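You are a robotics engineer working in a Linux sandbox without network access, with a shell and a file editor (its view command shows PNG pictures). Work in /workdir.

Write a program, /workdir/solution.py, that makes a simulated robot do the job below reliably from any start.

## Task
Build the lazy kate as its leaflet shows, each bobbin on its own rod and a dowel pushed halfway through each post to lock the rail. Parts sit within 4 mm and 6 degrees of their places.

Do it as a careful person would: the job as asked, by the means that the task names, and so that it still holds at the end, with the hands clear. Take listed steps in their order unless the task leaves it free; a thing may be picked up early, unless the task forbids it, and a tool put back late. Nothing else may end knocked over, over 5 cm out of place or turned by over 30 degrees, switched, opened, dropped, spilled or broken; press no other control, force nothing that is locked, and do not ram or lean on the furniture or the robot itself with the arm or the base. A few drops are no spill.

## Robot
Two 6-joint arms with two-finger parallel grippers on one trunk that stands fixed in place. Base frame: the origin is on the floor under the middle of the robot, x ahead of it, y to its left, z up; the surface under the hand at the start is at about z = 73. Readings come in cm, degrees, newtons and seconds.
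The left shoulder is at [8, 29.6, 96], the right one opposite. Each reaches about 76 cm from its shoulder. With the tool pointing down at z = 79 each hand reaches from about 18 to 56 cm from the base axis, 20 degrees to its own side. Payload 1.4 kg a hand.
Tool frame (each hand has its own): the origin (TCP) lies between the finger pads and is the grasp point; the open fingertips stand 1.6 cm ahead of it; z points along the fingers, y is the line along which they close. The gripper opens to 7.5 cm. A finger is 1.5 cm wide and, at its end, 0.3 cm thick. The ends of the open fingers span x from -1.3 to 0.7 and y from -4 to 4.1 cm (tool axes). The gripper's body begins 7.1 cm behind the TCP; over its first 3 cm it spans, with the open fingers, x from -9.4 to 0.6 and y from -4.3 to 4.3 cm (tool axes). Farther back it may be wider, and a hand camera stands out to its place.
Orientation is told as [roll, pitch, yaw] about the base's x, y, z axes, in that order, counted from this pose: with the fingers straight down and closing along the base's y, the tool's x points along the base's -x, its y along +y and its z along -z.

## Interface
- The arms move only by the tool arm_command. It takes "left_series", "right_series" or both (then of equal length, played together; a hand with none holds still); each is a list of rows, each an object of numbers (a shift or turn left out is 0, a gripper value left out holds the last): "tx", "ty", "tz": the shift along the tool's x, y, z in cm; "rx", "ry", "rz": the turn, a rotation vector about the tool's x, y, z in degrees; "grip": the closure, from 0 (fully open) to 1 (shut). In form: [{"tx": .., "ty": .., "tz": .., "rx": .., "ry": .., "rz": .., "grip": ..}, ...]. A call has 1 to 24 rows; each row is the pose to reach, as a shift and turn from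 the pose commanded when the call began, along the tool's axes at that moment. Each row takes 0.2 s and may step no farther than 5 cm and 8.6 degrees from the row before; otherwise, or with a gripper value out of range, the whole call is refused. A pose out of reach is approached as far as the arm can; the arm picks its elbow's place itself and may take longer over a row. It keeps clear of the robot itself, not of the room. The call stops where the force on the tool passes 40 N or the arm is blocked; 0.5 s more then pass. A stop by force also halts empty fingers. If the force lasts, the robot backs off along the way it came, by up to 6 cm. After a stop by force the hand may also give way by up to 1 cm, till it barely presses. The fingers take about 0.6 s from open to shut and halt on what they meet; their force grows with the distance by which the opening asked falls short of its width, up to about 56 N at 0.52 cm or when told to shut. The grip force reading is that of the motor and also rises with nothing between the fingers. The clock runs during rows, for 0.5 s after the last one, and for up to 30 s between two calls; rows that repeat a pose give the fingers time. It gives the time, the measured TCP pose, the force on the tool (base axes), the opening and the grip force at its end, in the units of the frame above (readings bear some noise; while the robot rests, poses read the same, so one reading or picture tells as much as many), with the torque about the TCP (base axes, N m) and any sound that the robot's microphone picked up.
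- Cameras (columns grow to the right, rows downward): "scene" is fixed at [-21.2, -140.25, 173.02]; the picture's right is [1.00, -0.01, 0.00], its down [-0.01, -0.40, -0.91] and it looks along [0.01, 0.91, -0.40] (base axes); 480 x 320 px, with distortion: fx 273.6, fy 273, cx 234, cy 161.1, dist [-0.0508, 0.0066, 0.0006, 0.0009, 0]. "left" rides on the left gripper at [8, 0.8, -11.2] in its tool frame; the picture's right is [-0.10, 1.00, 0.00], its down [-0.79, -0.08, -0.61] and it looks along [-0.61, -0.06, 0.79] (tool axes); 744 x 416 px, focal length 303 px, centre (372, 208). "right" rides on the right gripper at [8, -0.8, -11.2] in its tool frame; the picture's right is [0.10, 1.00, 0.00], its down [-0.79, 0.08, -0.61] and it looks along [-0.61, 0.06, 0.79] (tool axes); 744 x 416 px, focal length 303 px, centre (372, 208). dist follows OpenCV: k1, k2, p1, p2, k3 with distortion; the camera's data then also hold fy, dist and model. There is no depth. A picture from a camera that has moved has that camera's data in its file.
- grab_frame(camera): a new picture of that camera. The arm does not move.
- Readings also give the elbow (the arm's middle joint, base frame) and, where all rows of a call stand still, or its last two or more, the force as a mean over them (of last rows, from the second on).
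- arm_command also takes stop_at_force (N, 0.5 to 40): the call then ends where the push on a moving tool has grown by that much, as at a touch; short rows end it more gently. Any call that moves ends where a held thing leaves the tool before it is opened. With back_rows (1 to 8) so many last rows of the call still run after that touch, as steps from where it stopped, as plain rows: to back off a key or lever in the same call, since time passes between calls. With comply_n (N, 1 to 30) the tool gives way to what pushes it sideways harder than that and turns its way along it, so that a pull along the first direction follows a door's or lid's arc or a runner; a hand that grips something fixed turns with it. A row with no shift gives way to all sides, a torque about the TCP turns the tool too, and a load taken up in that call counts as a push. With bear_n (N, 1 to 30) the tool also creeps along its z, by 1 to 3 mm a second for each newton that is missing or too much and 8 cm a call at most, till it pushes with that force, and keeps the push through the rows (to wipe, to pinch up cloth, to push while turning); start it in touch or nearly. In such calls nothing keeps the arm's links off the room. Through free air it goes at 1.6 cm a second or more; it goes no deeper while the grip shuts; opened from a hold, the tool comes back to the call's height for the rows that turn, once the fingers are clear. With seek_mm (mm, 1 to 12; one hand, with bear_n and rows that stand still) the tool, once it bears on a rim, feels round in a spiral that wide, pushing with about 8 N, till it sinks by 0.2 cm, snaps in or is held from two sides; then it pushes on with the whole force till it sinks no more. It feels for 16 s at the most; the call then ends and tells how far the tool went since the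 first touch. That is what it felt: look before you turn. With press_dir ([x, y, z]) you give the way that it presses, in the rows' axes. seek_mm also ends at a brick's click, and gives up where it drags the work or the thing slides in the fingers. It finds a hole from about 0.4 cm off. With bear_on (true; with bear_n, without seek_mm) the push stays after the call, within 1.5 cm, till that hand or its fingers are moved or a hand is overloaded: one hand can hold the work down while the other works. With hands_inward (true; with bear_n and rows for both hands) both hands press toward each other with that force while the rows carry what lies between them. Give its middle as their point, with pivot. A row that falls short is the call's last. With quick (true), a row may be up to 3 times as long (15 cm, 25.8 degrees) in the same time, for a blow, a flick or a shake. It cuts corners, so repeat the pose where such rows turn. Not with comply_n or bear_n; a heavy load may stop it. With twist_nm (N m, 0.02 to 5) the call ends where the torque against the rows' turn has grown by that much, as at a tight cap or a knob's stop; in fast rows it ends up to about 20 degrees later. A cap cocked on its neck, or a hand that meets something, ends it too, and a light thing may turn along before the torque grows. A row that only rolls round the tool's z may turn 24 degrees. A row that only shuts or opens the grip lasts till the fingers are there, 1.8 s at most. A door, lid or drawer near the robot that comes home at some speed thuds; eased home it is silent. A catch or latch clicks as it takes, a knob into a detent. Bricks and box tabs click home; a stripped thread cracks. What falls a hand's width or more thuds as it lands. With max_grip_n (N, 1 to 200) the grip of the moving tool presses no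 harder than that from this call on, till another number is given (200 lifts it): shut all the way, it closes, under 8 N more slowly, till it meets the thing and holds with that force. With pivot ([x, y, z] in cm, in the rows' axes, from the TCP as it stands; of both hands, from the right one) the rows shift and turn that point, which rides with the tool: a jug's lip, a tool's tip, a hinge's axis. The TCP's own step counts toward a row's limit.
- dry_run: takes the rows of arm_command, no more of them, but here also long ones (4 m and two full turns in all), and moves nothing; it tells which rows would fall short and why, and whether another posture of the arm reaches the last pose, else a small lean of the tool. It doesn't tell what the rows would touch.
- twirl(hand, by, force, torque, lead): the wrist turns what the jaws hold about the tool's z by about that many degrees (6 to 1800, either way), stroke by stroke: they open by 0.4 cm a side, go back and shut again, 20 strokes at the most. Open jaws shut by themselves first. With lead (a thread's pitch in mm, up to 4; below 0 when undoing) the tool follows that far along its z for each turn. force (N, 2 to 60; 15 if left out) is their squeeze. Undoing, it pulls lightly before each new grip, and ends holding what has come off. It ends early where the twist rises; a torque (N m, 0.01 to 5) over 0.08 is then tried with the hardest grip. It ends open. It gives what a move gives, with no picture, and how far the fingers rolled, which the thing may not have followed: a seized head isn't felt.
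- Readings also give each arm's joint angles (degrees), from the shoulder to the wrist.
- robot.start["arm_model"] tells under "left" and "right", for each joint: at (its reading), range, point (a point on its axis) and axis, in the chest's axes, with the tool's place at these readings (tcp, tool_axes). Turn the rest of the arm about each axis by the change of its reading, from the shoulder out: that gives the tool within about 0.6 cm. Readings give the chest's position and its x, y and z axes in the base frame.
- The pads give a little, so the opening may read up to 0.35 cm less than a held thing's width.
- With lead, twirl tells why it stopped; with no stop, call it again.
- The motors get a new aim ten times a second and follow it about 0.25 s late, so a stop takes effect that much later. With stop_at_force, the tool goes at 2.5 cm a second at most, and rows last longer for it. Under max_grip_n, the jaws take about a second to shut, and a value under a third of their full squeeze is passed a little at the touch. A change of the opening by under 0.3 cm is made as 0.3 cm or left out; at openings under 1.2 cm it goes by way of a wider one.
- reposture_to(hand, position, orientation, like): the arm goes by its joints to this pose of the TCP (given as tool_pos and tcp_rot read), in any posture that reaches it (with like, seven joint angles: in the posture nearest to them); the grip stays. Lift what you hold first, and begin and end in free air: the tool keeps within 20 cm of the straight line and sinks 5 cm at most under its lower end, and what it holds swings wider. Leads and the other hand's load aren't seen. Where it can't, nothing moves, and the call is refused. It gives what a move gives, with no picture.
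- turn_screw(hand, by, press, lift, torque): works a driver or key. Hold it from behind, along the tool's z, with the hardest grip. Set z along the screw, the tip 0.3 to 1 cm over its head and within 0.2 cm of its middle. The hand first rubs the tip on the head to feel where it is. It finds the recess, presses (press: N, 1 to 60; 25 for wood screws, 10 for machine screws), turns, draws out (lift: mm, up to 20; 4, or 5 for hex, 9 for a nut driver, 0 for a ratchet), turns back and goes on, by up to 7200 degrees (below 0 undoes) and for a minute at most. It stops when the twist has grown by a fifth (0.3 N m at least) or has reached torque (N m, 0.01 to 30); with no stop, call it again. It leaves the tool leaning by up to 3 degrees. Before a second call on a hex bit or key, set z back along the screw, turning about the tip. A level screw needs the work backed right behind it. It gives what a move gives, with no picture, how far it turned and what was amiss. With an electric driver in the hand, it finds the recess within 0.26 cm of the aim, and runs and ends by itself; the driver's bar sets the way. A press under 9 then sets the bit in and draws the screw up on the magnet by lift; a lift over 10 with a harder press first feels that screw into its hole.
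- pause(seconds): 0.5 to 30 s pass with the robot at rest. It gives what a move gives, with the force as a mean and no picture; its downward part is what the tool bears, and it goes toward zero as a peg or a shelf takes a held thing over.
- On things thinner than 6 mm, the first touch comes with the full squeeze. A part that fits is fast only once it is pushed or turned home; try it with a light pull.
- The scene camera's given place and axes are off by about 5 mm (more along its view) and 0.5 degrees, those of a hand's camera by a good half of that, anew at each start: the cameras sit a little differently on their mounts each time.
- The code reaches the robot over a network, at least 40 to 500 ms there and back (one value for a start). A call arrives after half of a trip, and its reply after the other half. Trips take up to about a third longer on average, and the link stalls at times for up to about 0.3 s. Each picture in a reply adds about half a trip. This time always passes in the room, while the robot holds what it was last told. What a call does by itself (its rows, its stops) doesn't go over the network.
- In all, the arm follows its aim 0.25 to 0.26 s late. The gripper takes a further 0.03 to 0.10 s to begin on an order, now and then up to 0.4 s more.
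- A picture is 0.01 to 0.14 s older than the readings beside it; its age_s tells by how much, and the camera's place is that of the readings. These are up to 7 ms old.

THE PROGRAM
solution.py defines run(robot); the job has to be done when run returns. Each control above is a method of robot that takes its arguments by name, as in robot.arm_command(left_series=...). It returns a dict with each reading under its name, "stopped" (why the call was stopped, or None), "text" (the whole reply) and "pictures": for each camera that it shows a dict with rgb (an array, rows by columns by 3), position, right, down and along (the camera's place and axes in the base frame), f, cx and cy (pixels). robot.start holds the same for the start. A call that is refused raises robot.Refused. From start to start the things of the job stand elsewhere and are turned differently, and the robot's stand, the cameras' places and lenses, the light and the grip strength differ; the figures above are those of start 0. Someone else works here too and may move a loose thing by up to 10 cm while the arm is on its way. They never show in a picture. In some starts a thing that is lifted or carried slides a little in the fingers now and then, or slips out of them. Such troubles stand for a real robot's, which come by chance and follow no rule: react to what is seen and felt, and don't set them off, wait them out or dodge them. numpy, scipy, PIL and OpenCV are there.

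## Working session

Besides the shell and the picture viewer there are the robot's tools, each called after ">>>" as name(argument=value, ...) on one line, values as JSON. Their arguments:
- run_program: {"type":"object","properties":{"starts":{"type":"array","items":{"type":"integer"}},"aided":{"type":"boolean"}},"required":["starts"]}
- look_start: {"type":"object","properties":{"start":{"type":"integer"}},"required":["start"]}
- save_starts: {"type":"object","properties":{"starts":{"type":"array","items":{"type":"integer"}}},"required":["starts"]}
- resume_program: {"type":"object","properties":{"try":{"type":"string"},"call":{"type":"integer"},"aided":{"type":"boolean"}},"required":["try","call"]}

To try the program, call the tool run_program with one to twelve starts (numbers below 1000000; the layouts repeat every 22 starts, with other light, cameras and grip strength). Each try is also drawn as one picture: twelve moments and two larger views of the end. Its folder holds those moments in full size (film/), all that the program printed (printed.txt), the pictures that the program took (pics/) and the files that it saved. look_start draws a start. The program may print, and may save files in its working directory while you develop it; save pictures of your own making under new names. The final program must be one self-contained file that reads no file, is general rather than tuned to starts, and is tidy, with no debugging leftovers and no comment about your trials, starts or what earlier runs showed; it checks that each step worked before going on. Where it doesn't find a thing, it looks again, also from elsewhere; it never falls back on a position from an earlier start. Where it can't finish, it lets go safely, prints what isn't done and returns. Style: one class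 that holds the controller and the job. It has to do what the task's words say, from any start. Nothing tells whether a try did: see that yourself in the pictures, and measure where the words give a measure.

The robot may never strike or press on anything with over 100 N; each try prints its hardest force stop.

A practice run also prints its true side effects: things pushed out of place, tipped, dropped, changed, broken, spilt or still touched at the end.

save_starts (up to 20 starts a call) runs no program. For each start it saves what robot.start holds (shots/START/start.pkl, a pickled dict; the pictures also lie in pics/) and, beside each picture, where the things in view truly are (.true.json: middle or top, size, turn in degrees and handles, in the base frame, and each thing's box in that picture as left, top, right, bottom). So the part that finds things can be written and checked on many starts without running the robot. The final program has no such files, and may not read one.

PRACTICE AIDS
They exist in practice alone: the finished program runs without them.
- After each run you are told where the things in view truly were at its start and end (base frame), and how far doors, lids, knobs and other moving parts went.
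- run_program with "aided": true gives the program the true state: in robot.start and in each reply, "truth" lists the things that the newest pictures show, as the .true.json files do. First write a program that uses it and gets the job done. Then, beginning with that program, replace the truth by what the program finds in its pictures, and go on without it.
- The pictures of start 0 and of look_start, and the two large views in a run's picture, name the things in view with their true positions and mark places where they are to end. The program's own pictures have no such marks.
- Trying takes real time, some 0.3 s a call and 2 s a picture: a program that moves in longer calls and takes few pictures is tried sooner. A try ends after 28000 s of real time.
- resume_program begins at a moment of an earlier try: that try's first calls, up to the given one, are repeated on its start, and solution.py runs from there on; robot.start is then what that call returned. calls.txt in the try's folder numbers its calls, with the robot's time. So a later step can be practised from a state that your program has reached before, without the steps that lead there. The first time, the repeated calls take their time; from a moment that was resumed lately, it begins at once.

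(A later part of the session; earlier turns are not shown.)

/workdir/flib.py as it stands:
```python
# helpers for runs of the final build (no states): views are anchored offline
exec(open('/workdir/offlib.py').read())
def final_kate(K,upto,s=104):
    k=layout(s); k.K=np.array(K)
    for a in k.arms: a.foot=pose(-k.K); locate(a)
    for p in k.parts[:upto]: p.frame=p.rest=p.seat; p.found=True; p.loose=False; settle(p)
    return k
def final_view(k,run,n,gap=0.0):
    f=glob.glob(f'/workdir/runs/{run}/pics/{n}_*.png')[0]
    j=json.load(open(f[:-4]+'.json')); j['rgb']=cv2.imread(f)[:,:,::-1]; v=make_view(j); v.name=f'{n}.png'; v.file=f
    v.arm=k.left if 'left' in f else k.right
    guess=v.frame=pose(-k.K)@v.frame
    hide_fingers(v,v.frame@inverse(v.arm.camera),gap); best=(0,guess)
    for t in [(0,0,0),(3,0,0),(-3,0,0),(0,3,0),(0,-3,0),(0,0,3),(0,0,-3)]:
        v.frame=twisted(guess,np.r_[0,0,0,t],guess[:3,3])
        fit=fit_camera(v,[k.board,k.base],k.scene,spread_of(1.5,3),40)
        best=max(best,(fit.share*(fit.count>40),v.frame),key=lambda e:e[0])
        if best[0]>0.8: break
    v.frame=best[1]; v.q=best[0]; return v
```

```bash
cd /workdir; cat src/e_parts.py
```

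```text
# ---------------------------------------------------------------- the loose parts

def corners_of(solid):
    """Points whose hull is a solid."""
    angles = np.radians(np.arange(0, 360, 22.5))
    circle, square = np.column_stack([np.cos(angles), np.sin(angles)]), [(1, 1), (1, -1), (-1, -1), (-1, 1)]
    ring = circle if solid.kind == 'cylinder' else square
    return carry(solid.frame, np.array([(x, y, z) for x, y in ring for z in (-1, 1)]) * solid.half)


def grips_at(spots, depths, tilts, sides):
    """Grips as (tool pose in the part's frame, width, merit).

    spots: (y, z, merit); depths: (how far the spot lies ahead of the TCP, merit);
    tilts of the tool from the part's z: (degrees, merit); sides: (heading, width).
    """
    return [(pose((0, y, z), tool_axes(tilt, heading)) @ pose((0, 0, -ahead)), width, bonus + firmness + liking)
            for (y, z, bonus), (ahead, firmness), (tilt, liking), (heading, width)
            in product(spots, depths, tilts, sides)]


def grip_table(grips, margin=0.2, slack=5.0):
    """Grips as arrays, with the room in cm and in degrees of a joint that they must leave."""
    poses, widths, merits = map(np.array, zip(*grips))
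    return SimpleNamespace(poses=poses, widths=widths, merits=merits, margin=margin, slack=slack)


def loosened(grips, leeway):
    """The same grips, asking for less room."""
    return SimpleNamespace(**{**vars(grips), 'margin': grips.margin - leeway, 'slack': grips.slack * (1 - leeway)})


def traits(solids, grips, ups, depth, turns=24, flips=False, force=200, lift=3.0, hover=2.5, drops=(0.0,), lean=1.0,
           through=False, rolls=(0,), odd_ups=()):
    """What sets one kind of part apart.

    ups: which of its axes may point up when it is set down, and odd_ups when it has fallen or been moved;
    depth: how far it slides from its host's mouth to its seat;
    turns, flips: it looks the same after so many turns about its z, and end for end; force: the grip it is held with;
    lift: what clears its stand; hover: how far before the mouth it is brought, in case it has sunk in the fingers;
    drops: how far short of its seat the hand may let go; lean: its play when seated;
    through: it has no stop and does not fall home, but stays where it is pushed; rolls: angles off its side
    at which it may be laid down, so that it topples onto another side than the one it was found on.
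    """
    corners = np.vstack([corners_of(solid) for solid in solids])
    size = np.ptp(corners, axis=0)
    length, bulk = size[2], max(solids, key=lambda solid: solid.half.prod())
    twins = [pose(axes=turn((0, 0, 360 * k / turns))) for k in range(turns)]
    twins += [twin @ pose((0, 0, length), FLIP) for twin in twins if flips]
    ends = [pose()] if flips else [pose(), pose(2 * bulk.frame[:3, 3], FLIP)]
    grips = [grip for grip in grips if clearance(place_balls(grip[0], HAND_BALLS), [body('', solids)]) > 0.4]
    return dict(solids=solids, corners=corners, bulk=bulk, colour=bulk.colour, ends=ends, length=length,
                span=size.max(), width=np.median(size), axis=np.eye(3)[size.argmax()], middle=length / 2 * Z,
                twins=np.array(twins), round=turns > 2, ups=ups, all_ups=[*ups, *odd_ups], depth=depth, force=force,
                lift=lift, hover=hover, drops=drops, lean=lean, through=through, rolls=rolls, grips=grip_table(grips))


LEANING = [(tilt, 0) for tilt in range(25, 86, 10)]
UPRIGHT = [(30, 0), (40, 0), (50, 0), (60, -0.3), (70, -0.8), (80, -1.5)]
FALLEN = [(tilt, -3) for tilt in (95, 110, 125, -55, -70, -85, -100, -120)]
POST_SIDES = [(0, 2.8), (90, 2.4)]
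POST_GRIPS = (grips_at([(0, 9, 0), (0, 10.5, 0), (0, 12, -0.3)], [(0, 0), (0.8, -1)], UPRIGHT, POST_SIDES)
              + grips_at([(0, 5, -1), (0, 8, 0), (0, 11, 0)], [(0.8, 0), (1.4, -1)], FALLEN, POST_SIDES))
ROD_GRIPS = (grips_at([(0, 7, 0.3), (0, 8.5, 0), (0, 10, -0.3)], [(0, 0), (1.4, -2)], UPRIGHT, [(0, 0.8)])
             + grips_at([(0, 7.5, 0), (0, 10, -0.5), (0, 12.5, -1.5)], [(1.4, 0)], FALLEN, [(0, 0.8)]))
WASHER_GRIPS = grips_at([(0, 0.25, 0)], [(1.0, 0), (1.5, -1.5)],
                        [(0, -0.8), (15, 0), (25, 0), (35, -0.4), (45, -1.6), (55, -2.6)], [(0, 4.1)])
# A bobbin is held by its top flange, best deep between the fingers, or else by its yarn.
BOBBIN_GRIPS = (grips_at([(0, 7.75, 0)], [(0, 0)], LEANING[:5], [(0, 5.5)])
                + grips_at([(0, 8.75, -0.7), (0, 9.75, -1.4)], [(0, 0)], LEANING, [(0, 5.5)])
                + grips_at([(0, 9.75, -3)], [(0.9, 0)], LEANING, [(0, 5.5)])
                + grips_at([(0, 5, -3)], [(0, 0), (0.6, -0.5)], [(90, 0), (105, 0), (120, 0), (135, 0)], [(0, 4.8)]))
RAIL_GRIPS = grips_at([(y, 0.6, -abs(y) / 4) for y in (-7, -3.5, 0, 3.5, 7)], [(1.0, 0), (1.3, -0.5), (1.55, -1.5)],
                      [(tilt, 0) for tilt in (0, 15, 30, 45)], [(90, 3.0)])
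DOWEL_GRIPS = grips_at([(0, 3.6, 0), (0, 4.6, -0.5), (0, 5.6, -0.5)], [(0.9, 0), (1.4, -1.5)],
                       [(-tilt, 0) for tilt in (45, 55, 65, 75, 90)], [(0, 0.7)])
GUIDE_SIDES = [(0, 1.8), (90, 1.4)]
GUIDE_GRIPS = (grips_at([(0, 3.5, 0), (0, 4.5, -0.4), (0, 5.5, -0.8)], [(0, 0), (1.2, -1.5)],
                        [(15, 0)] + UPRIGHT + FALLEN, GUIDE_SIDES)
               + grips_at([(0, 2.3, -3)], [(0.6, 0), (1.2, -1)], FALLEN + [(140, -3)], GUIDE_SIDES))
PEG_GRIPS = grips_at([(0, 3.7, 0)], [(0.3, 0), (0.9, -1)],
                     [(0, 0), (15, 0)] + UPRIGHT + FALLEN + [(150, -3)], [(0, 2.2)])
KINDS = {
    'post': traits(POST, POST_GRIPS, [X, Y], 1.8, turns=2, hover=4.0, lean=0.25, odd_ups=[Z]),
    'rod': traits(ROD, ROD_GRIPS, [X], 1.9, flips=True, lift=4.2, hover=5.5, lean=2.0),
    'washer': traits(WASHER, WASHER_GRIPS, [Z], 13.1, flips=True, force=20, drops=(3, 4, 5, 6, 7, 8.5)),
    'rail': traits(RAIL, RAIL_GRIPS, [Z], 3.4, turns=2, flips=True, odd_ups=[unit(Z + 0.27 * X), unit(Z - 0.27 * X)]),
    'dowel': traits(DOWEL, DOWEL_GRIPS, [X], 3.9, flips=True, drops=(0.0, 2.0, 2.3), lean=2.5, through=True),
    'guide': traits(GUIDE, GUIDE_GRIPS, [X, Y], 1.5, turns=2, hover=3.5, rolls=(0, -33, 33), odd_ups=[Z]),
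    'peg': traits(PEG, PEG_GRIPS, [Z, X, -Z], 1.6, odd_ups=[unit(X + 0.21 * Z)]),
    **{f'{colour} bobbin': traits(bobbin_shape(colour), BOBBIN_GRIPS, [Z, X], 12.6, flips=True, force=40, hover=4.0,
                                  drops=(0.1, 0.5, 1.0, 2.0))
       for colour in ('red', 'yellow', 'blue')},
}
IN_STAND = spread_of((0.15, 0.15, 0.03), (0.7, 0.7, 2))
IN_FENCE = spread_of((0.1, 0.1, 0.01), (0.05, 0.05, 0.4))
LYING = spread_of((1, 1, 0.2), (2, 2, 10))
LEVEL = spread_of((0.5, 0.5, 0.04), (0.4, 0.4, 5))
PROPPED = spread_of(0.2, 3)
SHIFTED = spread_of((0.5, 0.5, 0.1), (1, 1, 3))
TUMBLED = spread_of((1, 1, 0.8), 18)


def make_part(name, stand, seat, hosts, loose=False):
    """A part with the pose that it should start in, the one that it must end in, and what it is joined to there.

    frame and doubt tell where it was last seen; rest and spread where it can be, given what it rests on.
    A loose part has no sure place and has to be found first; entry is where on its way in it went missing, if it did.
    failures lists the grips that did not work, shun the lines of sight under which it did not go in, falls the poses
    right below where it slipped out, and ghosts the places where no hand could get hold of it. alarms counts how
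    often it seemed to be gone when a hand came near.
    """
    return SimpleNamespace(name=name, frame=stand, rest=stand, spread=IN_STAND, doubt=IN_STAND, seat=seat, hosts=hosts,
                           loose=loose, found=not loose, seated=False, entry=None, attempts=0, failures=[], shun=[],
                           falls=[], ghosts=[], alarms=0, **KINDS[name])


def list_steps(base):
    """The leaflet's steps, each as its parts in the order in which they are easiest to reach."""
    def row(y, z):
        return pose((ROW_X, y, z))

    rod_places = (-ROD_Y, 0, ROD_Y)
    posts = [make_part('post', pose((*stand, 0.2)), row(y, 0.6), [base])
             for stand, y in zip(POST_STANDS, (-POST_Y, POST_Y))]
    rods = [make_part('rod', pose((*stand, 0)), row(y, 0.5), [base]) for stand, y in zip(ROD_STANDS, rod_places)]
    washers = [make_part('washer', pose((*stand, 0.8)), row(y, BASE_TOP), [rod])
               for stand, y, rod in zip(WASHER_STANDS, rod_places, rods)]
    bobbins = [make_part(f'{colour} bobbin', pose((5, -30, 0)), row(rod_places[k], 2.9), [rods[k]], loose=True)
               for colour, k in (('yellow', 1), ('blue', 0), ('red', 2))]
    rail = make_part('rail', pose((*RAIL_STAND, 0.8)), row(0, 13.6), posts, loose=True)
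    dowels = [make_part('dowel', pose((x + 3.2, y, 1.53), turn((0, -90, 0))),
                        post.seat @ pose((3.2, 0, CROSS_HOLE), turn((0, -90, 0))), [post])
              for (x, y), post in zip(DOWEL_STANDS, posts)]
    peg = make_part('peg', pose((*PEG_STAND, 0)), pose((*PEG_HOLE, 0.8)), [base], loose=True)
    guide = make_part('guide', pose((*GUIDE_STAND, 0.2)), pose((*GUIDE_HOLE, 0.9)), [base])
    return [posts, rods, washers, bobbins, [rail], dowels, [peg, guide]]


def meeting_points(part, height):
    """Where a part's foot, that far short of its seat, meets each of its hosts if they stand as drawn."""
    places = np.array([host.seat[:3, 3] for host in part.hosts])
    return carry(part.seat, height * Z) + places - places.mean(0)


def mouth_doubt(part):
    """How unsure it is where a part's hosts stand, as a vector across its way in."""
    doubts = []
    for host, mouth in zip(part.hosts, meeting_points(part, part.depth)):
        lever = mouth - carry(host.frame, host.middle)
        slopes = part.seat[:3, :2].T @ np.hstack([np.eye(3), np.radians(cross(np.eye(3), lever)).T])
        squares, ways = np.linalg.eigh(slopes @ host.doubt @ slopes.T)
        doubts.append(part.seat[:3, :2] @ ways[:, 1] * np.sqrt(squares[1]))
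    return max(doubts, key=np.linalg.norm)


def aim_for(part, height):
    """The pose of a part that far short of its seat, shifted and turned along with its hosts.

    Along its way in it follows them by half, so that it ends near both their middle and its place as drawn.
    """
    drawn, way = meeting_points(part, height), part.seat[:3, 2]
    actual = np.array([carry(host.frame @ inverse(host.seat), point) for host, point in zip(part.hosts, drawn)])
    actual -= np.outer((actual - drawn) @ way, way) / 2
    skew = np.degrees(cross(unit(drawn[-1] - drawn[0]), unit(actual[-1] - actual[0])))
    return pose(actual.mean(0), turn(skew * Z) @ part.seat[:3, :3])


def misfit(part):
    """How far a part is short of its seat, how far beside its way there, and by what angle it is askew.

    A part that bridges two hosts is farther short at its higher end, by rise.
    """
    height = carry(inverse(aim_for(part, 0)) @ part.frame, part.middle)[2] - part.middle[2]
    relative = inverse(aim_for(part, np.clip(height, 0, part.depth))) @ part.frame
    offset, axes = carry(relative, part.middle) - part.middle, (relative @ part.twins)[:, :3, :3]
    cosine = axes[:, 2, 2] if part.round else (np.trace(axes, axis1=1, axis2=2) - 1) / 2
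    return SimpleNamespace(height=np.clip(height, 0, part.depth) + offset[2], aside=np.hypot(*offset[:2]),
                           angle=np.degrees(np.arccos(np.clip(cosine.max(), -1, 1))),
                           rise=abs(relative[2, 1]) * np.ptp(meeting_points(part, 0)[:, 1]) / 2)


def is_entered(part):
    off = misfit(part)
    return -3 < off.height < part.depth - 0.45 and off.aside < 1.2 and off.angle < 15


def is_caught(part):
    """Whether a part has entered at each of its hosts."""
    off = misfit(part)
    return is_entered(part) and off.height + off.rise < part.depth - 0.45


def is_beside(part):
    """Whether a part stands beside its hole and not on the rim. Feeling for the hole would then twist the grip."""
    off = misfit(part)
    return off.aside > 0.3 and off.height > part.depth - 0.06


def is_home(part):
    off = misfit(part)
    low, high = (-0.2, 0.2) if part.through else (-0.5, 0.3 - off.rise)
    return low < off.height < high and off.aside < 0.75 and off.angle < 5.5


def aim_tool(part, plan, height):
    """The pose of the tool that holds a part that far short of its seat."""
    return aim_for(part, height) @ plan.twin @ inverse(plan.arm.hold)


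def passage(part, plan):
    """The poses that the tool goes through on the rest of a part's way in."""
    top = misfit(part).height if is_caught(part) else part.depth + part.hover
    return [aim_tool(part, plan, height) for height in np.linspace(top, plan.drop, 4)]


def nearest_twin(part, frame, target):
    """The number of the twin that turns a pose of a part most nearly into another."""
    return np.argmax(np.trace((inverse(target) @ frame @ part.twins)[:, :3, :3], axis1=1, axis2=2))


def host_lean(part):
    return max(angle_between(host.frame[:3, 2], Z) for host in part.hosts)


def settle(part):
    """From now on a part is taken to rest on its seat, with the lean that its fit allows."""
    frame = part.frame @ part.twins[nearest_twin(part, part.frame, part.seat)]
    part.frame, part.rest = shifted(frame, (0, 0, carry(part.seat - frame, part.middle)[2])), part.seat
    part.spread = wobble(part.seat[:3, :3] @ (part.middle - Z), (0.1, 0.1, 0.01), (part.lean, part.lean, 1.0))
    part.seated = True


def doubt_place(part):
    """A part is to be looked for anew, and rather elsewhere."""
    part.found = False
    part.ghosts.append(carry(part.frame, part.middle))


def pinched(tool, frame, grip):
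    """The pose of a part, meant to be held by a grip, once the closing fingers have centred it."""
    hold = inverse(tool) @ frame
    off = twist_between(inverse(grip), hold, np.zeros(3))
    return tool @ twisted(inverse(grip), off * (1, 0, 1, 0, 1, 0), np.zeros(3))


def strain(tool, frame, other):
    """How much two poses of a held part differ in the ways that the pads hardly allow."""
    off = twist_between(inverse(tool) @ frame, inverse(tool) @ other, np.zeros(3))
    return ((off[[1, 3, 5]] / (0.08, 1.8, 1.8)) ** 2).sum()


def verdict(fit, fewest=16):
    """Whether a fit shows a part to be there; None where too little of it is in view."""
    if fit.count < fewest:
        return None
    return bool(fit.share > fit.bars.there)


def is_clear(fit):
    """Whether a fit leaves no doubt."""
    return verdict(fit) and fit.share > fit.bars.clear


def is_absent(fit):
    """Whether a fit shows beyond doubt that a part is not there."""
    return fit.count >= 30 and fit.share < 0.15


def evidence(fit):
    """The edges that a fit found, less what counts against it for those that it missed."""
    return fit.count * (fit.share - fit.bars.even)


def support_of(fit):
    return fit.count * (fit.share - 0.3)


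def unlike(shun):
    """A merit of lines of sight: along none of some others."""
    return lambda rays: -sum(3 * np.exp(-(np.linalg.norm(rays - ray, axis=1) / 0.3) ** 2) for ray in shun)


def novelty(shun):
    """A merit of lines of sight: steep, and along none of some others."""
    return lambda rays: unlike(shun)(rays) - 2 * rays[:, 2]


def crossing(way, other):
    """A merit of lines of sight: square to another one, when both are seen along a way."""
    return lambda rays: 5 * np.linalg.norm(cross(unit(cross(rays, way)), unit(cross(other, way))), axis=1)


def parallax(way, shun):
    """A merit of lines of sight: beside the last of some others, they range a thing that lies along a way."""
    return lambda rays: novelty(shun)(rays) + 0.7 * crossing(way, shun[-1])(rays)


def broadside(way):
    """A merit of lines of sight: square to a way."""
    return lambda rays: -8 * np.abs(rays @ way)


def extremes(part):
    """Points at a part's middle and near its ends."""
    reach = np.array([0, part.bulk.half[1], part.length / 2]) - 0.2
    signs = np.array([(0, 0, 0), (0, 1, 1), (0, -1, 1), (0, 1, -1), (0, -1, -1)])
    return carry(part.frame, part.middle + signs * reach)


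def shows(view, points, scene):
    """Which points a view shows from near enough, with nothing before them."""
    eye = view.frame[:3, 3]
    (pixels, depth), distance = project(view, points), np.linalg.norm(points - eye, axis=1)
    uncovered = cast(scene, eye, unit(points - eye))[0] > distance - 1
    return in_sight(view, pixels, 6) & (depth > 0) & (distance < 52) & uncovered


def resting_poses(part, up, step):
    """The poses of a part that lies with one of its axes up on a level surface at z = 0, its middle over the origin."""
    axes = Rotation.align_vectors([Z], [up])[0].as_matrix()
    span = 1 if part.round and abs(up[2]) == 1 else 180 if abs(up[2]) > 0.9 or part.twins[-1, 2, 2] < 0 else 360
    height = ((part.middle - part.corners) @ up).max()
    return [pose(height * Z, turn(yaw * Z) @ axes) @ pose(-part.middle) for yaw in range(0, span, step)]


def poises(part, rest, fall):
    """Poses, with their merits, from which a part comes to a resting one: rolled, raised or tipped up at one end.

    A round part on its side may roll on, so it is kept from the table's front edge.
    """
    middle, tip = carry(rest, part.middle), cross(rest[:3, 2], Z)
    rolling = part.round and abs(rest[2, 2]) < 0.5
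    pitch = np.degrees(np.arcsin(min(2 * fall / part.length, 0.6)))
    return [(twisted(rest @ pose(axes=turn(roll * Z)), np.r_[(fall + abs(roll) / 80) * Z, angle * tip], middle),
             abs(angle) / 30 - abs(roll) / 10 - rolling * (3 + 3 * (middle[0] < -5)))
            for roll, angle in product(part.rolls, {0, pitch, -pitch})]


def pushing_ways(part):
    """Level ways in which a part can be pushed without glancing off: a long one only along or across itself."""
    ways = np.array([turn(angle * Z) @ X for angle in range(0, 360, 15)])
    along = (part.frame[:3, :3] @ part.axis) * (1, 1, 0) * (part.span > 1.3 * part.width)
    return ways[np.abs(ways @ along * cross(ways, along)[:, 2]) < 0.38]


def lead_in(tools):
    """Tool poses, and the same drawn back along the fingers."""
    return [tools @ pose((0, 0, -back)) for back in (0, 2.5, 5)]


def pushing_poses(part, way):
    """Poses of a shut hand that is to move a part along a way, and their merits.

    Its tips stand low behind the part, to push it, or else on top of it, to drag it.
    """
    corners, middle = carry(part.frame, part.corners), carry(part.frame, part.middle)
    behind = middle + way * (((corners - middle) @ way).min() - 1) - 0.2 * np.ptp(corners[:, 2]) * Z
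    on_top = middle + (20 - cast([part], middle + 20 * Z, -Z[None])[0][0]) * Z
    axes = np.array([pose(axes=tool_axes(*angles)) for angles in product(range(-15, 76, 15), range(-105, 106, 15))])
    tips = place_balls(axes, FINGER_BALLS[:3])
    axes[:, :3, 3] = -np.column_stack([tips[:, 1, :2], lowest(tips)])
    return np.r_[pose(behind) @ axes, pose(on_top) @ axes], np.repeat([0.0, -4.0], len(axes))


def untried(tools, failures):
    """A merit of tool poses: unlike those that did not work."""
    return -sum(0.8 * np.exp(-(np.linalg.norm((tools - failed) * (3, 3, 3, 1), axis=(-2, -1)) / 2) ** 2)
                for failed in failures)


def levelled(part, frame):
    """The pose nearest to a given one in which a part lies level or stands on end."""
    ups = ((frame @ part.twins)[:, :3, :3] @ np.transpose([*part.all_ups, Z])).transpose(0, 2, 1).reshape(-1, 3)
    tilt = Rotation.align_vectors([Z], [ups[np.argmax(ups[:, 2])]])[0].as_rotvec(degrees=True)
    return twisted(frame, np.r_[0, 0, 0, tilt], carry(frame, part.middle))


def landed(part, frame, way, reach, things):
    """The pose in which a part first meets a thing as it passes through a given one along a way."""
    frames = np.array([shifted(frame, way * step) for step in np.linspace(-reach, reach, 121)])
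    return frames[np.argmax(clearance(place_balls(frames, shape_balls(part.solids)), without(things, [part])) < 0)]


def level_under(part, frame, ground):
    """The height of the ground under the middle of a part."""
    depth = cast(ground, np.r_[carry(frame, part.middle)[:2], 30.0], -Z[None])[0][0]
    return round(float(np.clip(30 - depth, TABLE_TOP, BASE_TOP)), 2)


def blind_spread(part, view):
    """The spread of the twists of a part that hardly change how it looks in a view."""
    ray, way = unit(carry(part.frame, part.middle) - view.frame[:3, 3]), part.frame[:3, :3] @ part.axis
    twists = np.zeros((4, 6))
    twists[:2, :3] = 2.5 * ray, 0.08 * part.span * way
    twists[2:, 3:] = 15 * unit(cross(ray, way)), 12 * (not part.round) * way
    return twists.T @ twists + spread_of(0.1, 1)


def exposed(rgb, gain):
    """A colour in brighter or dimmer light. Near the top of its range a camera washes it out."""
    rgb = np.multiply(rgb, gain)
    return 255 - np.maximum(255 - rgb, 10) * np.clip(1.8 - rgb.max() / 250, 0.6, 1)


def colour_gains(view, scene, colour):
    """For every second pixel, from -1 to 1: does it look more like a colour than like what the scene has there?

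    Also tells which of these pixels lie before the leaflet, whose drawings have the same colours.
    """
    tones, hidden = view.tone[::2, ::2], view.hidden[::2, ::2]
    pixels = 2 * np.indices(hidden.shape)[::-1].reshape(2, -1).T
    expected = cast(scene, view.frame[:3, 3], rays_of(view, pixels))[1].reshape(tones.shape)
    on_mat, on_pine, on_paper, in_room, alike = (np.all(expected == TONES[name], -1)
                                                 for name in ('mat', 'pine', 'paper', 'room', colour))
    plain = ~hidden & ~on_paper & ~in_room
    if plain.sum() < 500:
        return np.zeros(hidden.shape, np.float32), on_paper
    light = np.median((tones - expected)[plain & on_mat if (plain & on_mat).sum() > 500 else plain], 0)
    shades = [tone(exposed(COLOURS[colour], shade * np.exp(2 * light[0]))) + light * (0, 1, 1)
              for shade in (0.75, 1.0, 1.25, 1.5, 1.75)]
    unlike_scene, unlike_room, *unlike_shades = (np.linalg.norm((tones - other) * (0.8, 1, 1), axis=-1)
                                                 for other in [expected + light, TONES['room'] + light] + shades)
    unlike_rest = np.minimum(unlike_scene, np.where(on_mat | on_pine, 0.55, np.minimum(unlike_room, 0.55)))
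    gains = np.clip((unlike_rest - np.min(unlike_shades, 0) - 0.03) / 0.2, -1, 1)
    border = cv2.morphologyEx(expected, cv2.MORPH_GRADIENT, np.ones((3, 3))).max(-1) > 0
    return np.where(~hidden & ~in_room & ~alike & ~border, gains, 0).astype(np.float32), on_paper


def match_silhouette(view, part, frame, gains, reach):
    """Slides a part's silhouette over the gains. Gives the best sum and the pixel where its middle then lies."""
    eye = view.frame[:3, 3]
    solids = sorted((solid for solid in part.solids if solid.colour != 'hole'),
                    key=lambda solid: -np.linalg.norm(carry(frame, solid.frame[:3, 3]) - eye))
    hulls = [np.clip(project(view, carry(frame, corners_of(as_seen(solid, frame, eye))))[0] / 2, -150, 500)
             for solid in solids]
    low, high = np.floor(np.vstack(hulls).min(0)).astype(int), np.ceil(np.vstack(hulls).max(0)).astype(int)
    mask = np.zeros((high - low + 1)[::-1], np.float32)
    for solid, hull in zip(solids, hulls):
        eighths = cv2.convexHull(((hull - low) * 8).astype(np.int32))
        cv2.fillConvexPoly(mask, eighths, float(solid.colour == part.colour), shift=3)
    size = tuple((high - low + 1 + 2 * reach).tolist())
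    window = cv2.warpAffine(gains, np.column_stack([np.eye(2), reach - low]), size)
    sums = cv2.matchTemplate(window, mask, cv2.TM_CCORR)
    sums *= 1 - 0.05 * (((np.indices(sums.shape) - reach) / reach) ** 2).sum(0)
    _, best, _, shift = cv2.minMaxLoc(sums)
    return best, project(view, carry(frame, part.middle))[0] + 2 * (np.array(shift) - reach)


def guess_poses(view, part, gains, on_paper, ground):
    """Resting poses of a part that would explain the patches of its colour in a view, the likeliest first."""
    eye = view.frame[:3, 3]

    def laid(resting, pixel, level):
        ray = rays_of(view, pixel)
        place = eye + ray * (level + carry(resting, part.middle)[2] - eye[2]) / min(ray[2], -0.15)
        return shifted(resting, (place[0], place[1], level))

    _, _, boxes, centres = cv2.connectedComponentsWithStats(((gains > 0.3) & ~on_paper).astype(np.uint8))
    guesses = []
    for box, centre in sorted(zip(boxes[1:], 2 * centres[1:]), key=lambda blob: -blob[0][4])[:6]:
        slope = -rays_of(view, centre)[2]
        size = part.span * view.focal * slope / eye[2] / 2
        if box[4] < 12 or slope < 0.3 or not 0.1 * size < box[2:4].max() < 3 * size:
            continue
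        reach = 6 + int(size / 2)
        for up in part.all_ups:
            restings = resting_poses(part, up, min(10, int(60 * part.width / part.span)))
            for level in {level_under(part, laid(restings[0], centre, level), ground) for level in (0, BASE_TOP)}:
                rated = [(*match_silhouette(view, part, laid(resting, centre, level), gains, reach), resting)
                         for resting in restings]
                for _, pixel, resting in sorted(rated, key=lambda entry: -entry[0])[:2]:
                    under = level_under(part, laid(resting, pixel, level), ground)
                    score, pixel = match_silhouette(view, part, laid(resting, pixel, under), gains, 5)
                    guesses.append((score, laid(resting, pixel, under)))
    return [frame for score, frame in sorted(guesses, key=lambda guess: -guess[0]) if score > 8]
```

```bash
cd /workdir; cat src/h_grasp.py
```

```text
    # ------------------------------------------------------------ gripping

    def rate_ways(self, arm, stations, gaps, needs, skip):
        """Scores of ways for a hand, each through one pose of every station; -inf where one lacks the room needed."""
        alive, score, slack = np.arange(len(gaps)), np.zeros(len(gaps)), np.full(len(gaps), 25.0)
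        for station in stations:
            joints = joints_for(arm, station[alive])
            slack[alive] = np.minimum(slack[alive], joint_room(arm.linkage, joints))
            score[alive] -= np.abs(joints[:, 4]) / 60 / len(stations)
            alive = alive[slack[alive] > needs.slack]
        for station in stations:
            if len(alive):
                room = self.room_for(arm, joints_for(arm, station[alive]), gaps[alive], skip)
                score[alive] += np.minimum(room, 1.5) * 2 / len(stations)
                alive = alive[room > needs.margin]
        result = np.full(len(gaps), -np.inf)
        result[alive] = (score + slack / 12)[alive]
        return result

    def rate_grips(self, arm, part, grips, frame, path, play):
        """Scores of grips, by the part's twins, with the part at a pose and shifted along a path."""
        tools = (frame @ part.twins @ grips.poses[:, None]).reshape(-1, 4, 4)
        widths = grips.widths.repeat(len(part.twins))
        stations = lead_in(tools) + [pose(shift) @ tools for shift in path]
        scores = self.rate_ways(arm, stations, np.minimum(widths + play, FULL_GAP), grips, [part])
        alive = np.flatnonzero(np.isfinite(scores))
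        if len(alive):
            room = self.room_for(arm, joints_for(arm, tools[alive]), widths[alive], [part])
            scores[alive[room <= grips.margin - 0.1]] = -np.inf
        return scores.reshape(len(grips.poses), -1)

    def choices(self, part, leeway):
        """For each arm the grips that it may use on a part: only the present one while the part is held."""
        for arm in self.arms:
            if arm.part is part:
                return [(arm, loosened(grip_table([(inverse(arm.hold), arm.width, 0.0)], -0.15, 1.5), leeway))]
        return [(arm, loosened(part.grips, leeway)) for arm in self.arms]

    def rate_start(self, arm, part, grips):
        if arm.part is part:
            return np.where(np.arange(len(part.twins)) == 0, 0.0, -np.inf)[None]
        path = [] if is_entered(part) else [part.lift * Z]
        scores = self.rate_grips(arm, part, grips, part.frame, path, TAKING_PLAY) + grips.merits[:, None]
        return scores + untried(part.frame @ part.twins @ grips.poses[:, None], part.failures)

    def rate_seat(self, arm, part, grips):
        """Scores of grips, by drops and twins, for sliding a part onto its seat."""
        way, top = part.seat[:3, 2], misfit(part).height if is_caught(part) else part.depth + part.hover
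        paths = {drop: [way * (top - drop) * share for share in (0.3, 1)] for drop in part.drops}
        return np.array([self.rate_grips(arm, part, grips, aim_for(part, drop), path, LEAVING_PLAY) - 0.4 * drop
                         for drop, path in paths.items()])

    def plan_direct(self, part, leeway):
        """The best way to bring a part to its seat in one grip, or None."""
        plans = []
        for arm, grips in self.choices(part, leeway):
            starts, seats = self.rate_start(arm, part, grips), self.rate_seat(arm, part, grips)
            if is_entered(part):
                alike = [nearest_twin(part, part.seat, part.frame @ twin) for twin in part.twins]
                nearer = np.array(part.drops) < max(misfit(part).height - 1.0, part.drops[0] + 0.01)
                total = starts + seats[:, :, alike] + np.where(nearer, 0, -20 if arm.part else -np.inf)[:, None, None]
                drop, kind, first = np.unravel_index(np.argmax(total), total.shape)
                last = alike[first]
            else:
                total = starts.max(1)[:, None] + seats
                drop, kind, last = np.unravel_index(np.argmax(total), total.shape)
                first = np.argmax(starts[kind])
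            plans.append(SimpleNamespace(score=total.max(), arm=arm, grip=part.twins[first] @ grips.poses[kind],
                                         width=grips.widths[kind], twin=part.twins[last] @ inverse(part.twins[first]),
                                         drop=part.drops[drop], stop=None))
        best = max(plans, key=lambda plan: plan.score)
        return best if np.isfinite(best.score) else None

    def room_around(self, part, frames):
        """For each pose of a part, how far it is from all that rises from the mat."""
        raised = [body('', BOARD[1:])] + without(self.scene, [part, self.board, self.table])
        return clearance(place_balls(frames, shape_balls(part.solids)), raised)

    def free_stops(self, part, room):
        """Poses in which a part could be set down on the mat, with some room around it."""
        level = [frame for up in part.ups for frame in resting_poses(part, up, 30)]
        stops = np.array([shifted(frame, (x, y, 0))
                          for x, y, frame in product((-15, -9, 0, 5, 10, 13, 16), range(-36, 37, 6), level)])
        return stops[self.room_around(part, stops) > room]

    def plan_detour(self, part, leeway, fall=0.0, floor=-np.inf):
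        """The best way to set a part down so that it can be taken anew, or None.

        The part is let go at stop and comes to lie at rest, which differs where it is left to topple or to fall
        a little. floor is the score of a spot from which it can't be brought to its seat.
        """
        starts = [(arm, grips, self.rate_start(arm, part, grips)) for arm, grips in self.choices(part, leeway)]
        starts = [(arm, grips, start) for arm, grips, start in starts if np.isfinite(start).any()]
        rests, anew, plans = self.free_stops(part, 2.7 - 2 * leeway), loosened(part.grips, leeway), []
        seats = [self.rate_seat(arm, part, anew).max((0, 2)) + anew.merits for arm in self.arms]
        for count, rest in enumerate(self.random.permutation(rests)[:300 * bool(starts)]):
            if count >= 40 and len(plans) > 5:
                break
            ways = []
            for (arm, grips, start), (stop, merit) in product(starts, poises(part, rest, fall)):
                leaving = self.rate_grips(arm, part, grips, shifted(stop, 0.2 * Z), [3 * Z], LEAVING_PLAY)
                total = start.max(1)[:, None] + leaving
                kind, last = np.unravel_index(np.argmax(total), total.shape)
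                first = part.twins[np.argmax(start[kind])]
                twin = part.twins[last] @ inverse(first)
                ways.append(SimpleNamespace(score=total.max() + merit, arm=arm, width=grips.widths[kind],
                                            grip=first @ grips.poses[kind], stop=stop @ twin, rest=rest @ twin))
            plan = max(ways, key=lambda way: way.score)
            if np.isfinite(plan.score):
                plan.score += max(floor, *[(self.rate_grips(arm, part, anew, rest, [3 * Z], TAKING_PLAY).max(1)
                                            + seat).max() for arm, seat in zip(self.arms, seats)])
            if np.isfinite(plan.score):
                plans.append(plan)
        return max(plans, key=lambda plan: plan.score, default=None)

    def plan_release(self, part):
        """The gentlest way to set a part down on any free spot, or None."""
        tries = product((0.3, 0.6), (0.0, 1.0, 2.5, 4.0))
        return next(filter(None, (self.plan_detour(part, leeway, fall, -20) for leeway, fall in tries)), None)

    def plan(self, part):
        """How to go on with a part: in one grip if that can be done, and with as much room as can be had. Or None."""
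        return (self.plan_direct(part, 0) or self.plan_direct(part, 0.2) or self.plan_detour(part, 0.1)
                or self.plan_direct(part, 0.45) or self.plan_detour(part, 0.45)
                or self.plan_detour(part, 0.3, 1.2) or self.plan_release(part))

    def pushed(self, part, shift):
        """Where a part comes to lie if it is pushed by a shift. None if it meets a thing or nears the table's edge."""
        balls, things = shape_balls(part.solids), without(self.scene, [part])
        passing = np.array([shifted(part.frame, shift * share + 0.3 * Z) for share in np.linspace(0, 1, 25)])
        rest = levelled(part, passing[-1])
        rest = shifted(rest, (level_under(part, rest, self.ground) - carry(rest, part.corners)[:, 2].min()) * Z)
        room, (x, y, _) = clearance(place_balls(np.r_[passing, [rest]], balls), things), carry(rest, part.middle)
        return rest if room.min() > min(room[0], 0) - 0.25 and x > -16 and abs(y) < 56 else None

    def plan_nudge(self, part):
        """The best way to push a part with shut fingers to where a hand can grip it, or None."""
        grips, plans = loosened(part.grips, 0.35), []
        for way, length in product(pushing_ways(part), (3, 5, 8, 12, 17, 24)):
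            rest = self.pushed(part, way * length)
            if rest is None:
                continue
            gain = max(self.rate_grips(arm, part, grips, rest, [3 * Z], TAKING_PLAY).max() for arm in self.arms)
            gain += min(self.room_around(part, rest), 2.5) - length / 6
            (tools, merits), shift = pushing_poses(part, way), way * (length + 0.6)
            pushing, gaps = [pose(way * step) @ tools for step in range(1, length + 1)], np.zeros(len(tools))
            for arm in self.arms if np.isfinite(gain) else []:
                scores = merits + untried(tools, part.failures) + self.rate_ways(arm, lead_in(tools), gaps, grips, [])
                scores += self.rate_ways(arm, pushing + lead_in(pose(shift) @ tools), gaps, grips, [part])
                plans.append(SimpleNamespace(score=scores.max() + gain, arm=arm, shift=shift, rest=rest,
                                             grip=inverse(part.frame) @ tools[np.argmax(scores)]))
        return max((plan for plan in plans if np.isfinite(plan.score)), key=lambda plan: plan.score, default=None)

    def still_there(self, part, view):
        """Checks a part, and the loose ones next to it, against a view. Tells whether all are about where they were.

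        A long part that was moved along itself still shows much of its outline, so more of it is asked for.
        """
        before, middle = part.frame, carry(part.frame, part.middle)
        for other in [part] + without(self.parts, [part]):
            near = np.linalg.norm(carry(other.frame, other.middle) - middle) < 12 + other.span / 2
            if other is part or near and other.found and other.loose and other.alarms < 3:
                least = 0.85 - 0.1 * other.alarms if other is part and part.loose and part.span > 20 else 0.0
                if self.sight(other, [view], SHIFTED, least) is False:
                    other.found, other.alarms = False, other.alarms + 1
        return not self.missing and np.linalg.norm(twist_between(before, part.frame, middle)[:3]) < 1.0

    def reach(self, part, plan, gap):
        """Brings a hand up to a part in steps, with a look before each. Tells whether it got there."""
        arm = plan.arm

        def short_by(distance):
            return part.frame @ plan.grip @ pose((0, 0, -distance))

        part.failures.append(short_by(0))
        self.make_way(arm, [short_by(6), short_by(0), shifted(short_by(0), 5 * Z)], gap)
        if gap < arm.gap and self.room_for(arm, arm.joints, gap) < 1:
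            self.park(arm)
        self.set_gap(arm, min(gap, arm.gap))
        self.travel(arm, short_by(5.5))
        self.set_gap(arm, gap)
        if not self.still_there(part, self.look(arm)):
            return False
        if self.slide(arm, short_by(2.5), 1.0, stop_at_force=15) or not self.still_there(part, self.look(arm)):
            self.back_off(arm)
            return False
        self.slide(arm, short_by(0), stop_at_force=15)
        miss = carry(inverse(arm.tool), short_by(0)[:3, 3])
        self.note('miss', miss)
        if 0.25 < np.hypot(miss[0], miss[2]) < 1:
            self.slide(arm, short_by(0), stop_at_force=15)
        return True

    def back_off(self, arm):
        self.slide(arm, arm.tool @ pose((0, 0, -4)), 0.8)

    def take(self, part, plan):
        """Grips a part, and lifts it unless it is on its way in. Tells whether that worked."""
        arm, gap, entered = plan.arm, min(plan.width + TAKING_PLAY, FULL_GAP), is_entered(part)
        if not self.reach(part, plan, gap):
            return False
        self.set_gap(arm, 0, part.force)
        if not grips_width(arm, plan.width):
            self.note('GRIP FAILED', arm.gap, plan.width)
            self.set_gap(arm, gap)
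            if part.loose and len(part.failures) > 2:
                doubt_place(part)
            self.back_off(arm)
            return False
        arm.part, arm.grip, arm.width, part.entry = part, plan.grip, plan.width, None
        part.failures.pop()
        set_hold(arm, pinched(arm.tool, part.frame, plan.grip), 0.15, 2.0)
        if not entered:
            self.slide(arm, shifted(arm.tool, part.lift * Z))
        self.check_hold(arm, [self.look(arm)])
        return True

    def nudge(self, part):
        """Pushes a part that no grip fits out into the open, where it has to be found anew."""
        plan = self.plan_nudge(part) if part.loose and not is_entered(part) else None
        if plan is None:
            doubt_place(part)
            raise RuntimeError(f'no hand can get at the {part.name}')
        arm = plan.arm
        self.note('NUDGE', part.name, arm.side, round(plan.score, 1), 'from', carry(part.frame, part.middle), 'by', plan.shift, 'toolz', (part.frame @ plan.grip)[:3, 2])
        self.make_way(arm, [shifted(part.frame @ plan.grip, plan.shift)], 0.0)
        if self.reach(part, plan, 0.0):
            start = shifted(part.frame @ plan.grip, -0.3 * Z)
            self.slide(arm, start, stop_at_force=12)
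            self.slide(arm, shifted(start, plan.shift), 0.4, stop_at_force=15)
            doubt_place(part)
            part.frame = part.rest = plan.rest
            self.back_off(arm)

    def let_go(self, arm):
        """Opens the fingers a little and draws them back until they are clear."""
        arm.part = None
        self.set_gap(arm, arm.gap + LEAVING_PLAY)
        tools = np.array([arm.tool @ pose((0, 0, -back)) for back in (5.5, 6.5, 7.5)])
        joints = joints_for(arm, tools)
        room = np.minimum(self.room_for(arm, joints, arm.gap), 2.0) - 10 * (joint_room(arm.linkage, joints) < 3)
        self.slide(arm, tools[np.argmax(room)], 0.8)

    def set_down(self, part, plan):
        """Lays the held part on the mat."""
        arm = plan.arm
        self.make_way(arm, [plan.stop @ inverse(arm.hold)], arm.gap)
        self.travel(arm, shifted(plan.stop, 3 * Z) @ inverse(arm.hold))
        self.track_held(arm, [self.look(arm)])
        self.slide(arm, shifted(plan.stop, -0.1 * Z) @ inverse(arm.hold), 0.3, stop_at_force=8)
        self.let_go(arm)
        part.frame = part.rest = shifted(plan.rest, (part.frame - plan.stop)[:3, 3] * (1, 1, 0))
        part.spread, part.loose = LYING, True
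        self.still_there(part, self.look(arm))

    def put_away(self, arm, choosy=True):
        """Frees a hand. A part that is not in its host is set down: on a free spot if choosy, else right below."""
        if not is_caught(arm.part):
            plan = self.plan_release(arm.part) if choosy else None
            if plan:
                self.set_down(arm.part, plan)
                return
            self.slide(arm, shifted(arm.tool, -(lowest(own_balls(arm)) + 1) * Z), stop_at_force=8)
            arm.part.found = False
        self.let_go(arm)

    def check_hold(self, arm, views, jolt=1.0):
        """Tracks the held part. If its pose in the fingers can't be made out, it is put away to be taken anew."""
        part = arm.part
        if not self.track_held(arm, views, jolt):
            self.put_away(arm)
            part.found = False
            raise RuntimeError(f'the {part.name} was lost from sight in the {arm.side} hand')

    def fetch(self, part):
        """Gets a part into a hand in a grip that can seat it. Gives the plan for that."""
        for _ in range(10):
            self.search()
            plan, held = self.plan(part), self.is_held(part)
            self.note('PLAN', part.name, *([] if plan is None else [plan.arm.side, round(plan.score, 1), 'grip', plan.grip[:3, 3], 'toolz', (part.frame @ plan.grip)[:3, 2], 'drop', getattr(plan, 'drop', None), 'stop', None if plan.stop is None else plan.stop[:3, 2:].T]))
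            if plan is None and held:
                raise RuntimeError(f'the {part.name} can be neither seated nor set down')
            if plan is None:
                self.nudge(part)
            elif held and plan.stop is None:
                return plan
            elif (held or self.take(part, plan)) and plan.stop is not None:
                self.set_down(part, plan)
        raise RuntimeError(f'the {part.name} could not be picked up')
```

```bash
cd /workdir; cat t67.py; cat inj.py; cat mk.py; cat fin.py; cat ed.py
```

```text
exec(open('/workdir/flib.py').read())
LazyKate.note=lambda s,*a:None
def case(K,upto,j,c,z,x=None):
    k=final_kate(K,upto); p=k.parts[j]
    for q in k.parts[upto:]:
        if q.loose: q.found=False
    z=unit(np.array(z,float)); R=np.eye(3) if z[2]>.9 else np.column_stack([Z,cross(z,Z),z])
    p.frame=p.rest=pose(c,R)@pose(-p.middle); p.found=p.loose=True; p.seated=False; p.attempts=2
    t0=time.time(); pl=k.plan(p); t1=time.time(); n=k.plan_nudge(p)
    print(p.name,c,'plan',pl and round(pl.score,1),'%.1fs %.1fs'%(t1-t0,time.time()-t1),n and (n.arm.side,round(n.score,1),n.shift,tdesc(p.frame@n.grip),'tip',carry(p.frame@n.grip,(0,0,1.4)),carry(n.rest,p.middle)))
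case((46.5,8,73.9),15,15,(-2.97,-17.4,.7),(-.99,.17,0))
case((46.5,3,73.9),9,9,(12.9,-9.04,2.79),(-.99,-.17,0))
case((46.5,3,73.9),9,9,(11.94,-12.84,2.79),(.93,-.36,0))
case((46.5,3,73.9),10,10,(11.9,2,2.79),(.93,-.36,0))
case((46.5,3,73.9),10,10,(9.5,2,2.79),(0,1,0))
case((46.5,3,73.9),6,6,(2.2,9.28,2.65),(0,0,1))
case((46.5,3,73.9),6,6,(1.2,3.5,2.65),(0,0,1))
case((46.5,3,73.9),7,7,(8.6,3.5,.25),(0,0,1))
case((46.5,3,73.9),3,3,(8.09,-1.27,.39),(0,1,0))
case((46.5,3,73.9),3,3,(6.85,-1.27,.39),(0,1,0))
case((46.5,3,73.9),3,3,(-6.85,-1.27,.39),(0,1,0))
case((46.5,3,73.9),12,12,(6.8,-1.27,.35),(0,1,0))
case((46.5,3,73.9),12,12,(8.8,-1.27,.35),(0.6,1,0))
case((46.5,3,73.9),14,14,(7.8,3,1.1),(0,1,0))
case((46.5,3,73.9),15,15,(-2.5,0,3.1),(0,1,0))
case((46.5,3,73.9),15,15,(-7.4,0,.7),(0,1,0))

# practice only: lets parts fall on their way, to exercise the recovery
DROP={}; SKIP=()
_travel=LazyKate.travel; _install=LazyKate.install; _join=LazyKate.join
def _join2(self,part,plan,stir):
    self.carrying=True
    try: return _join(self,part,plan,stir)
    finally: self.carrying=False
def _travel2(self,arm,tool,may_park=True):
    p=arm.part
    if p and getattr(self,'carrying',0) and not hasattr(p,'dropped'):
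        p.dropped=True; i=[q is p for q in self.parts].index(True)
        if self.rng.uniform()<DROP.get(i,0):
            route=self.find_route(arm,joints_for(arm,tool))
            if route is not None:
                P=self.paced(arm,route); P=P[:max(2,int(len(P)*self.rng.uniform(.15,.9)))]
                self.play(arm,P,rest=0); self.note('DROP',i,p.name,carry(p.frame,p.middle))
                arm.part=None; self.set_gap(arm,arm.gap+1.2); self.robot.pause(seconds=.5); arm.part=p; self.set_gap(arm,0)
    return _travel(self,arm,tool,may_park)
def _install2(self,part):
    i=[q is part for q in self.parts].index(True)
    if i in SKIP and not hasattr(part,'skipped'):
        self.search(); part.skipped=True
    elif part.attempts>(7 if part.through else 6) or any(hasattr(h,'skipped') for h in part.hosts):
        self.note('GIVE UP',i,part.name,self.truth(part)); part.skipped=True
        for a in self.arms:
            if a.part: self.put_away(a)
        if not part.found: part.found=True; part.frame=part.rest=pose((0,0,-40)); part.loose=False
    else: return _install(self,part)
LazyKate.unseated=property(lambda s:[p for p in s.parts if not p.seated and not hasattr(p,'skipped')])
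LazyKate.travel=_travel2; LazyKate.install=_install2; LazyKate.join=_join2
LazyKate.recheck_=LazyKate.recheck
LazyKate.recheck=lambda s,p:None if hasattr(p,'skipped') else s.recheck_(p)
def main(robot):
    k=LazyKate(robot); k.rng=np.random.default_rng(int(np.asarray(robot.start['pictures']['scene']['rgb']).sum()))
    for g,p in (((0,1),.4),((2,3,4),1),((5,6,7),1),((8,9,10),1),((11,),.3),((15,),1)): DROP[int(k.rng.choice(g))]=p
    k.build()
import glob,sys
src=''.join(open(f).read() for f in sorted(glob.glob('/workdir/src/[a-y]_*.py')))
out=src+'\n'+open('/workdir/dbg.py').read()+'\n'+''.join(open(f).read() for f in sys.argv[1:])
compile(out,'s','exec')
open('/workdir/solution.py','w').write(out)
import glob,re
src=''.join(open(f).read() for f in sorted(glob.glob('/workdir/src/[a-y]_*.py')))
src=src.replace("            if self.unknown:\n                self.find_kit()\n","            self.find_kit()\n")
src=''.join(l for l in src.splitlines(True) if not re.match(r'\s*self\.(note|trace)\(',l))
src=src.rstrip('\n')+'\n\n\ndef run(robot):\n    LazyKate(robot).build()\n'
compile(src,'s','exec'); assert 'note(' not in src and 'truth' not in src
open('/workdir/solution.py','w').write(src)
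import re
def sub(f,a,b,n=1):
    f='/workdir/src/'+f+'.py'; s=open(f).read(); assert s.count(a)>=1,(f,a); open(f,'w').write(s.replace(a,b,n))
def redef(f,name,new):
    """replace a whole function or method"""
    f='/workdir/src/'+f+'.py'; s=open(f).read()
    m=re.search(r'^( *)def '+name+r'\(.*?\n(?=\n*(?:\1[^ \n]|[^ \n]|\Z))',s,re.S|re.M); assert m,name
    open(f,'w').write(s[:m.start()]+new.strip('\n')+'\n'+s[m.end():] if new else s[:m.start()]+s[m.end():].lstrip('\n'))
```

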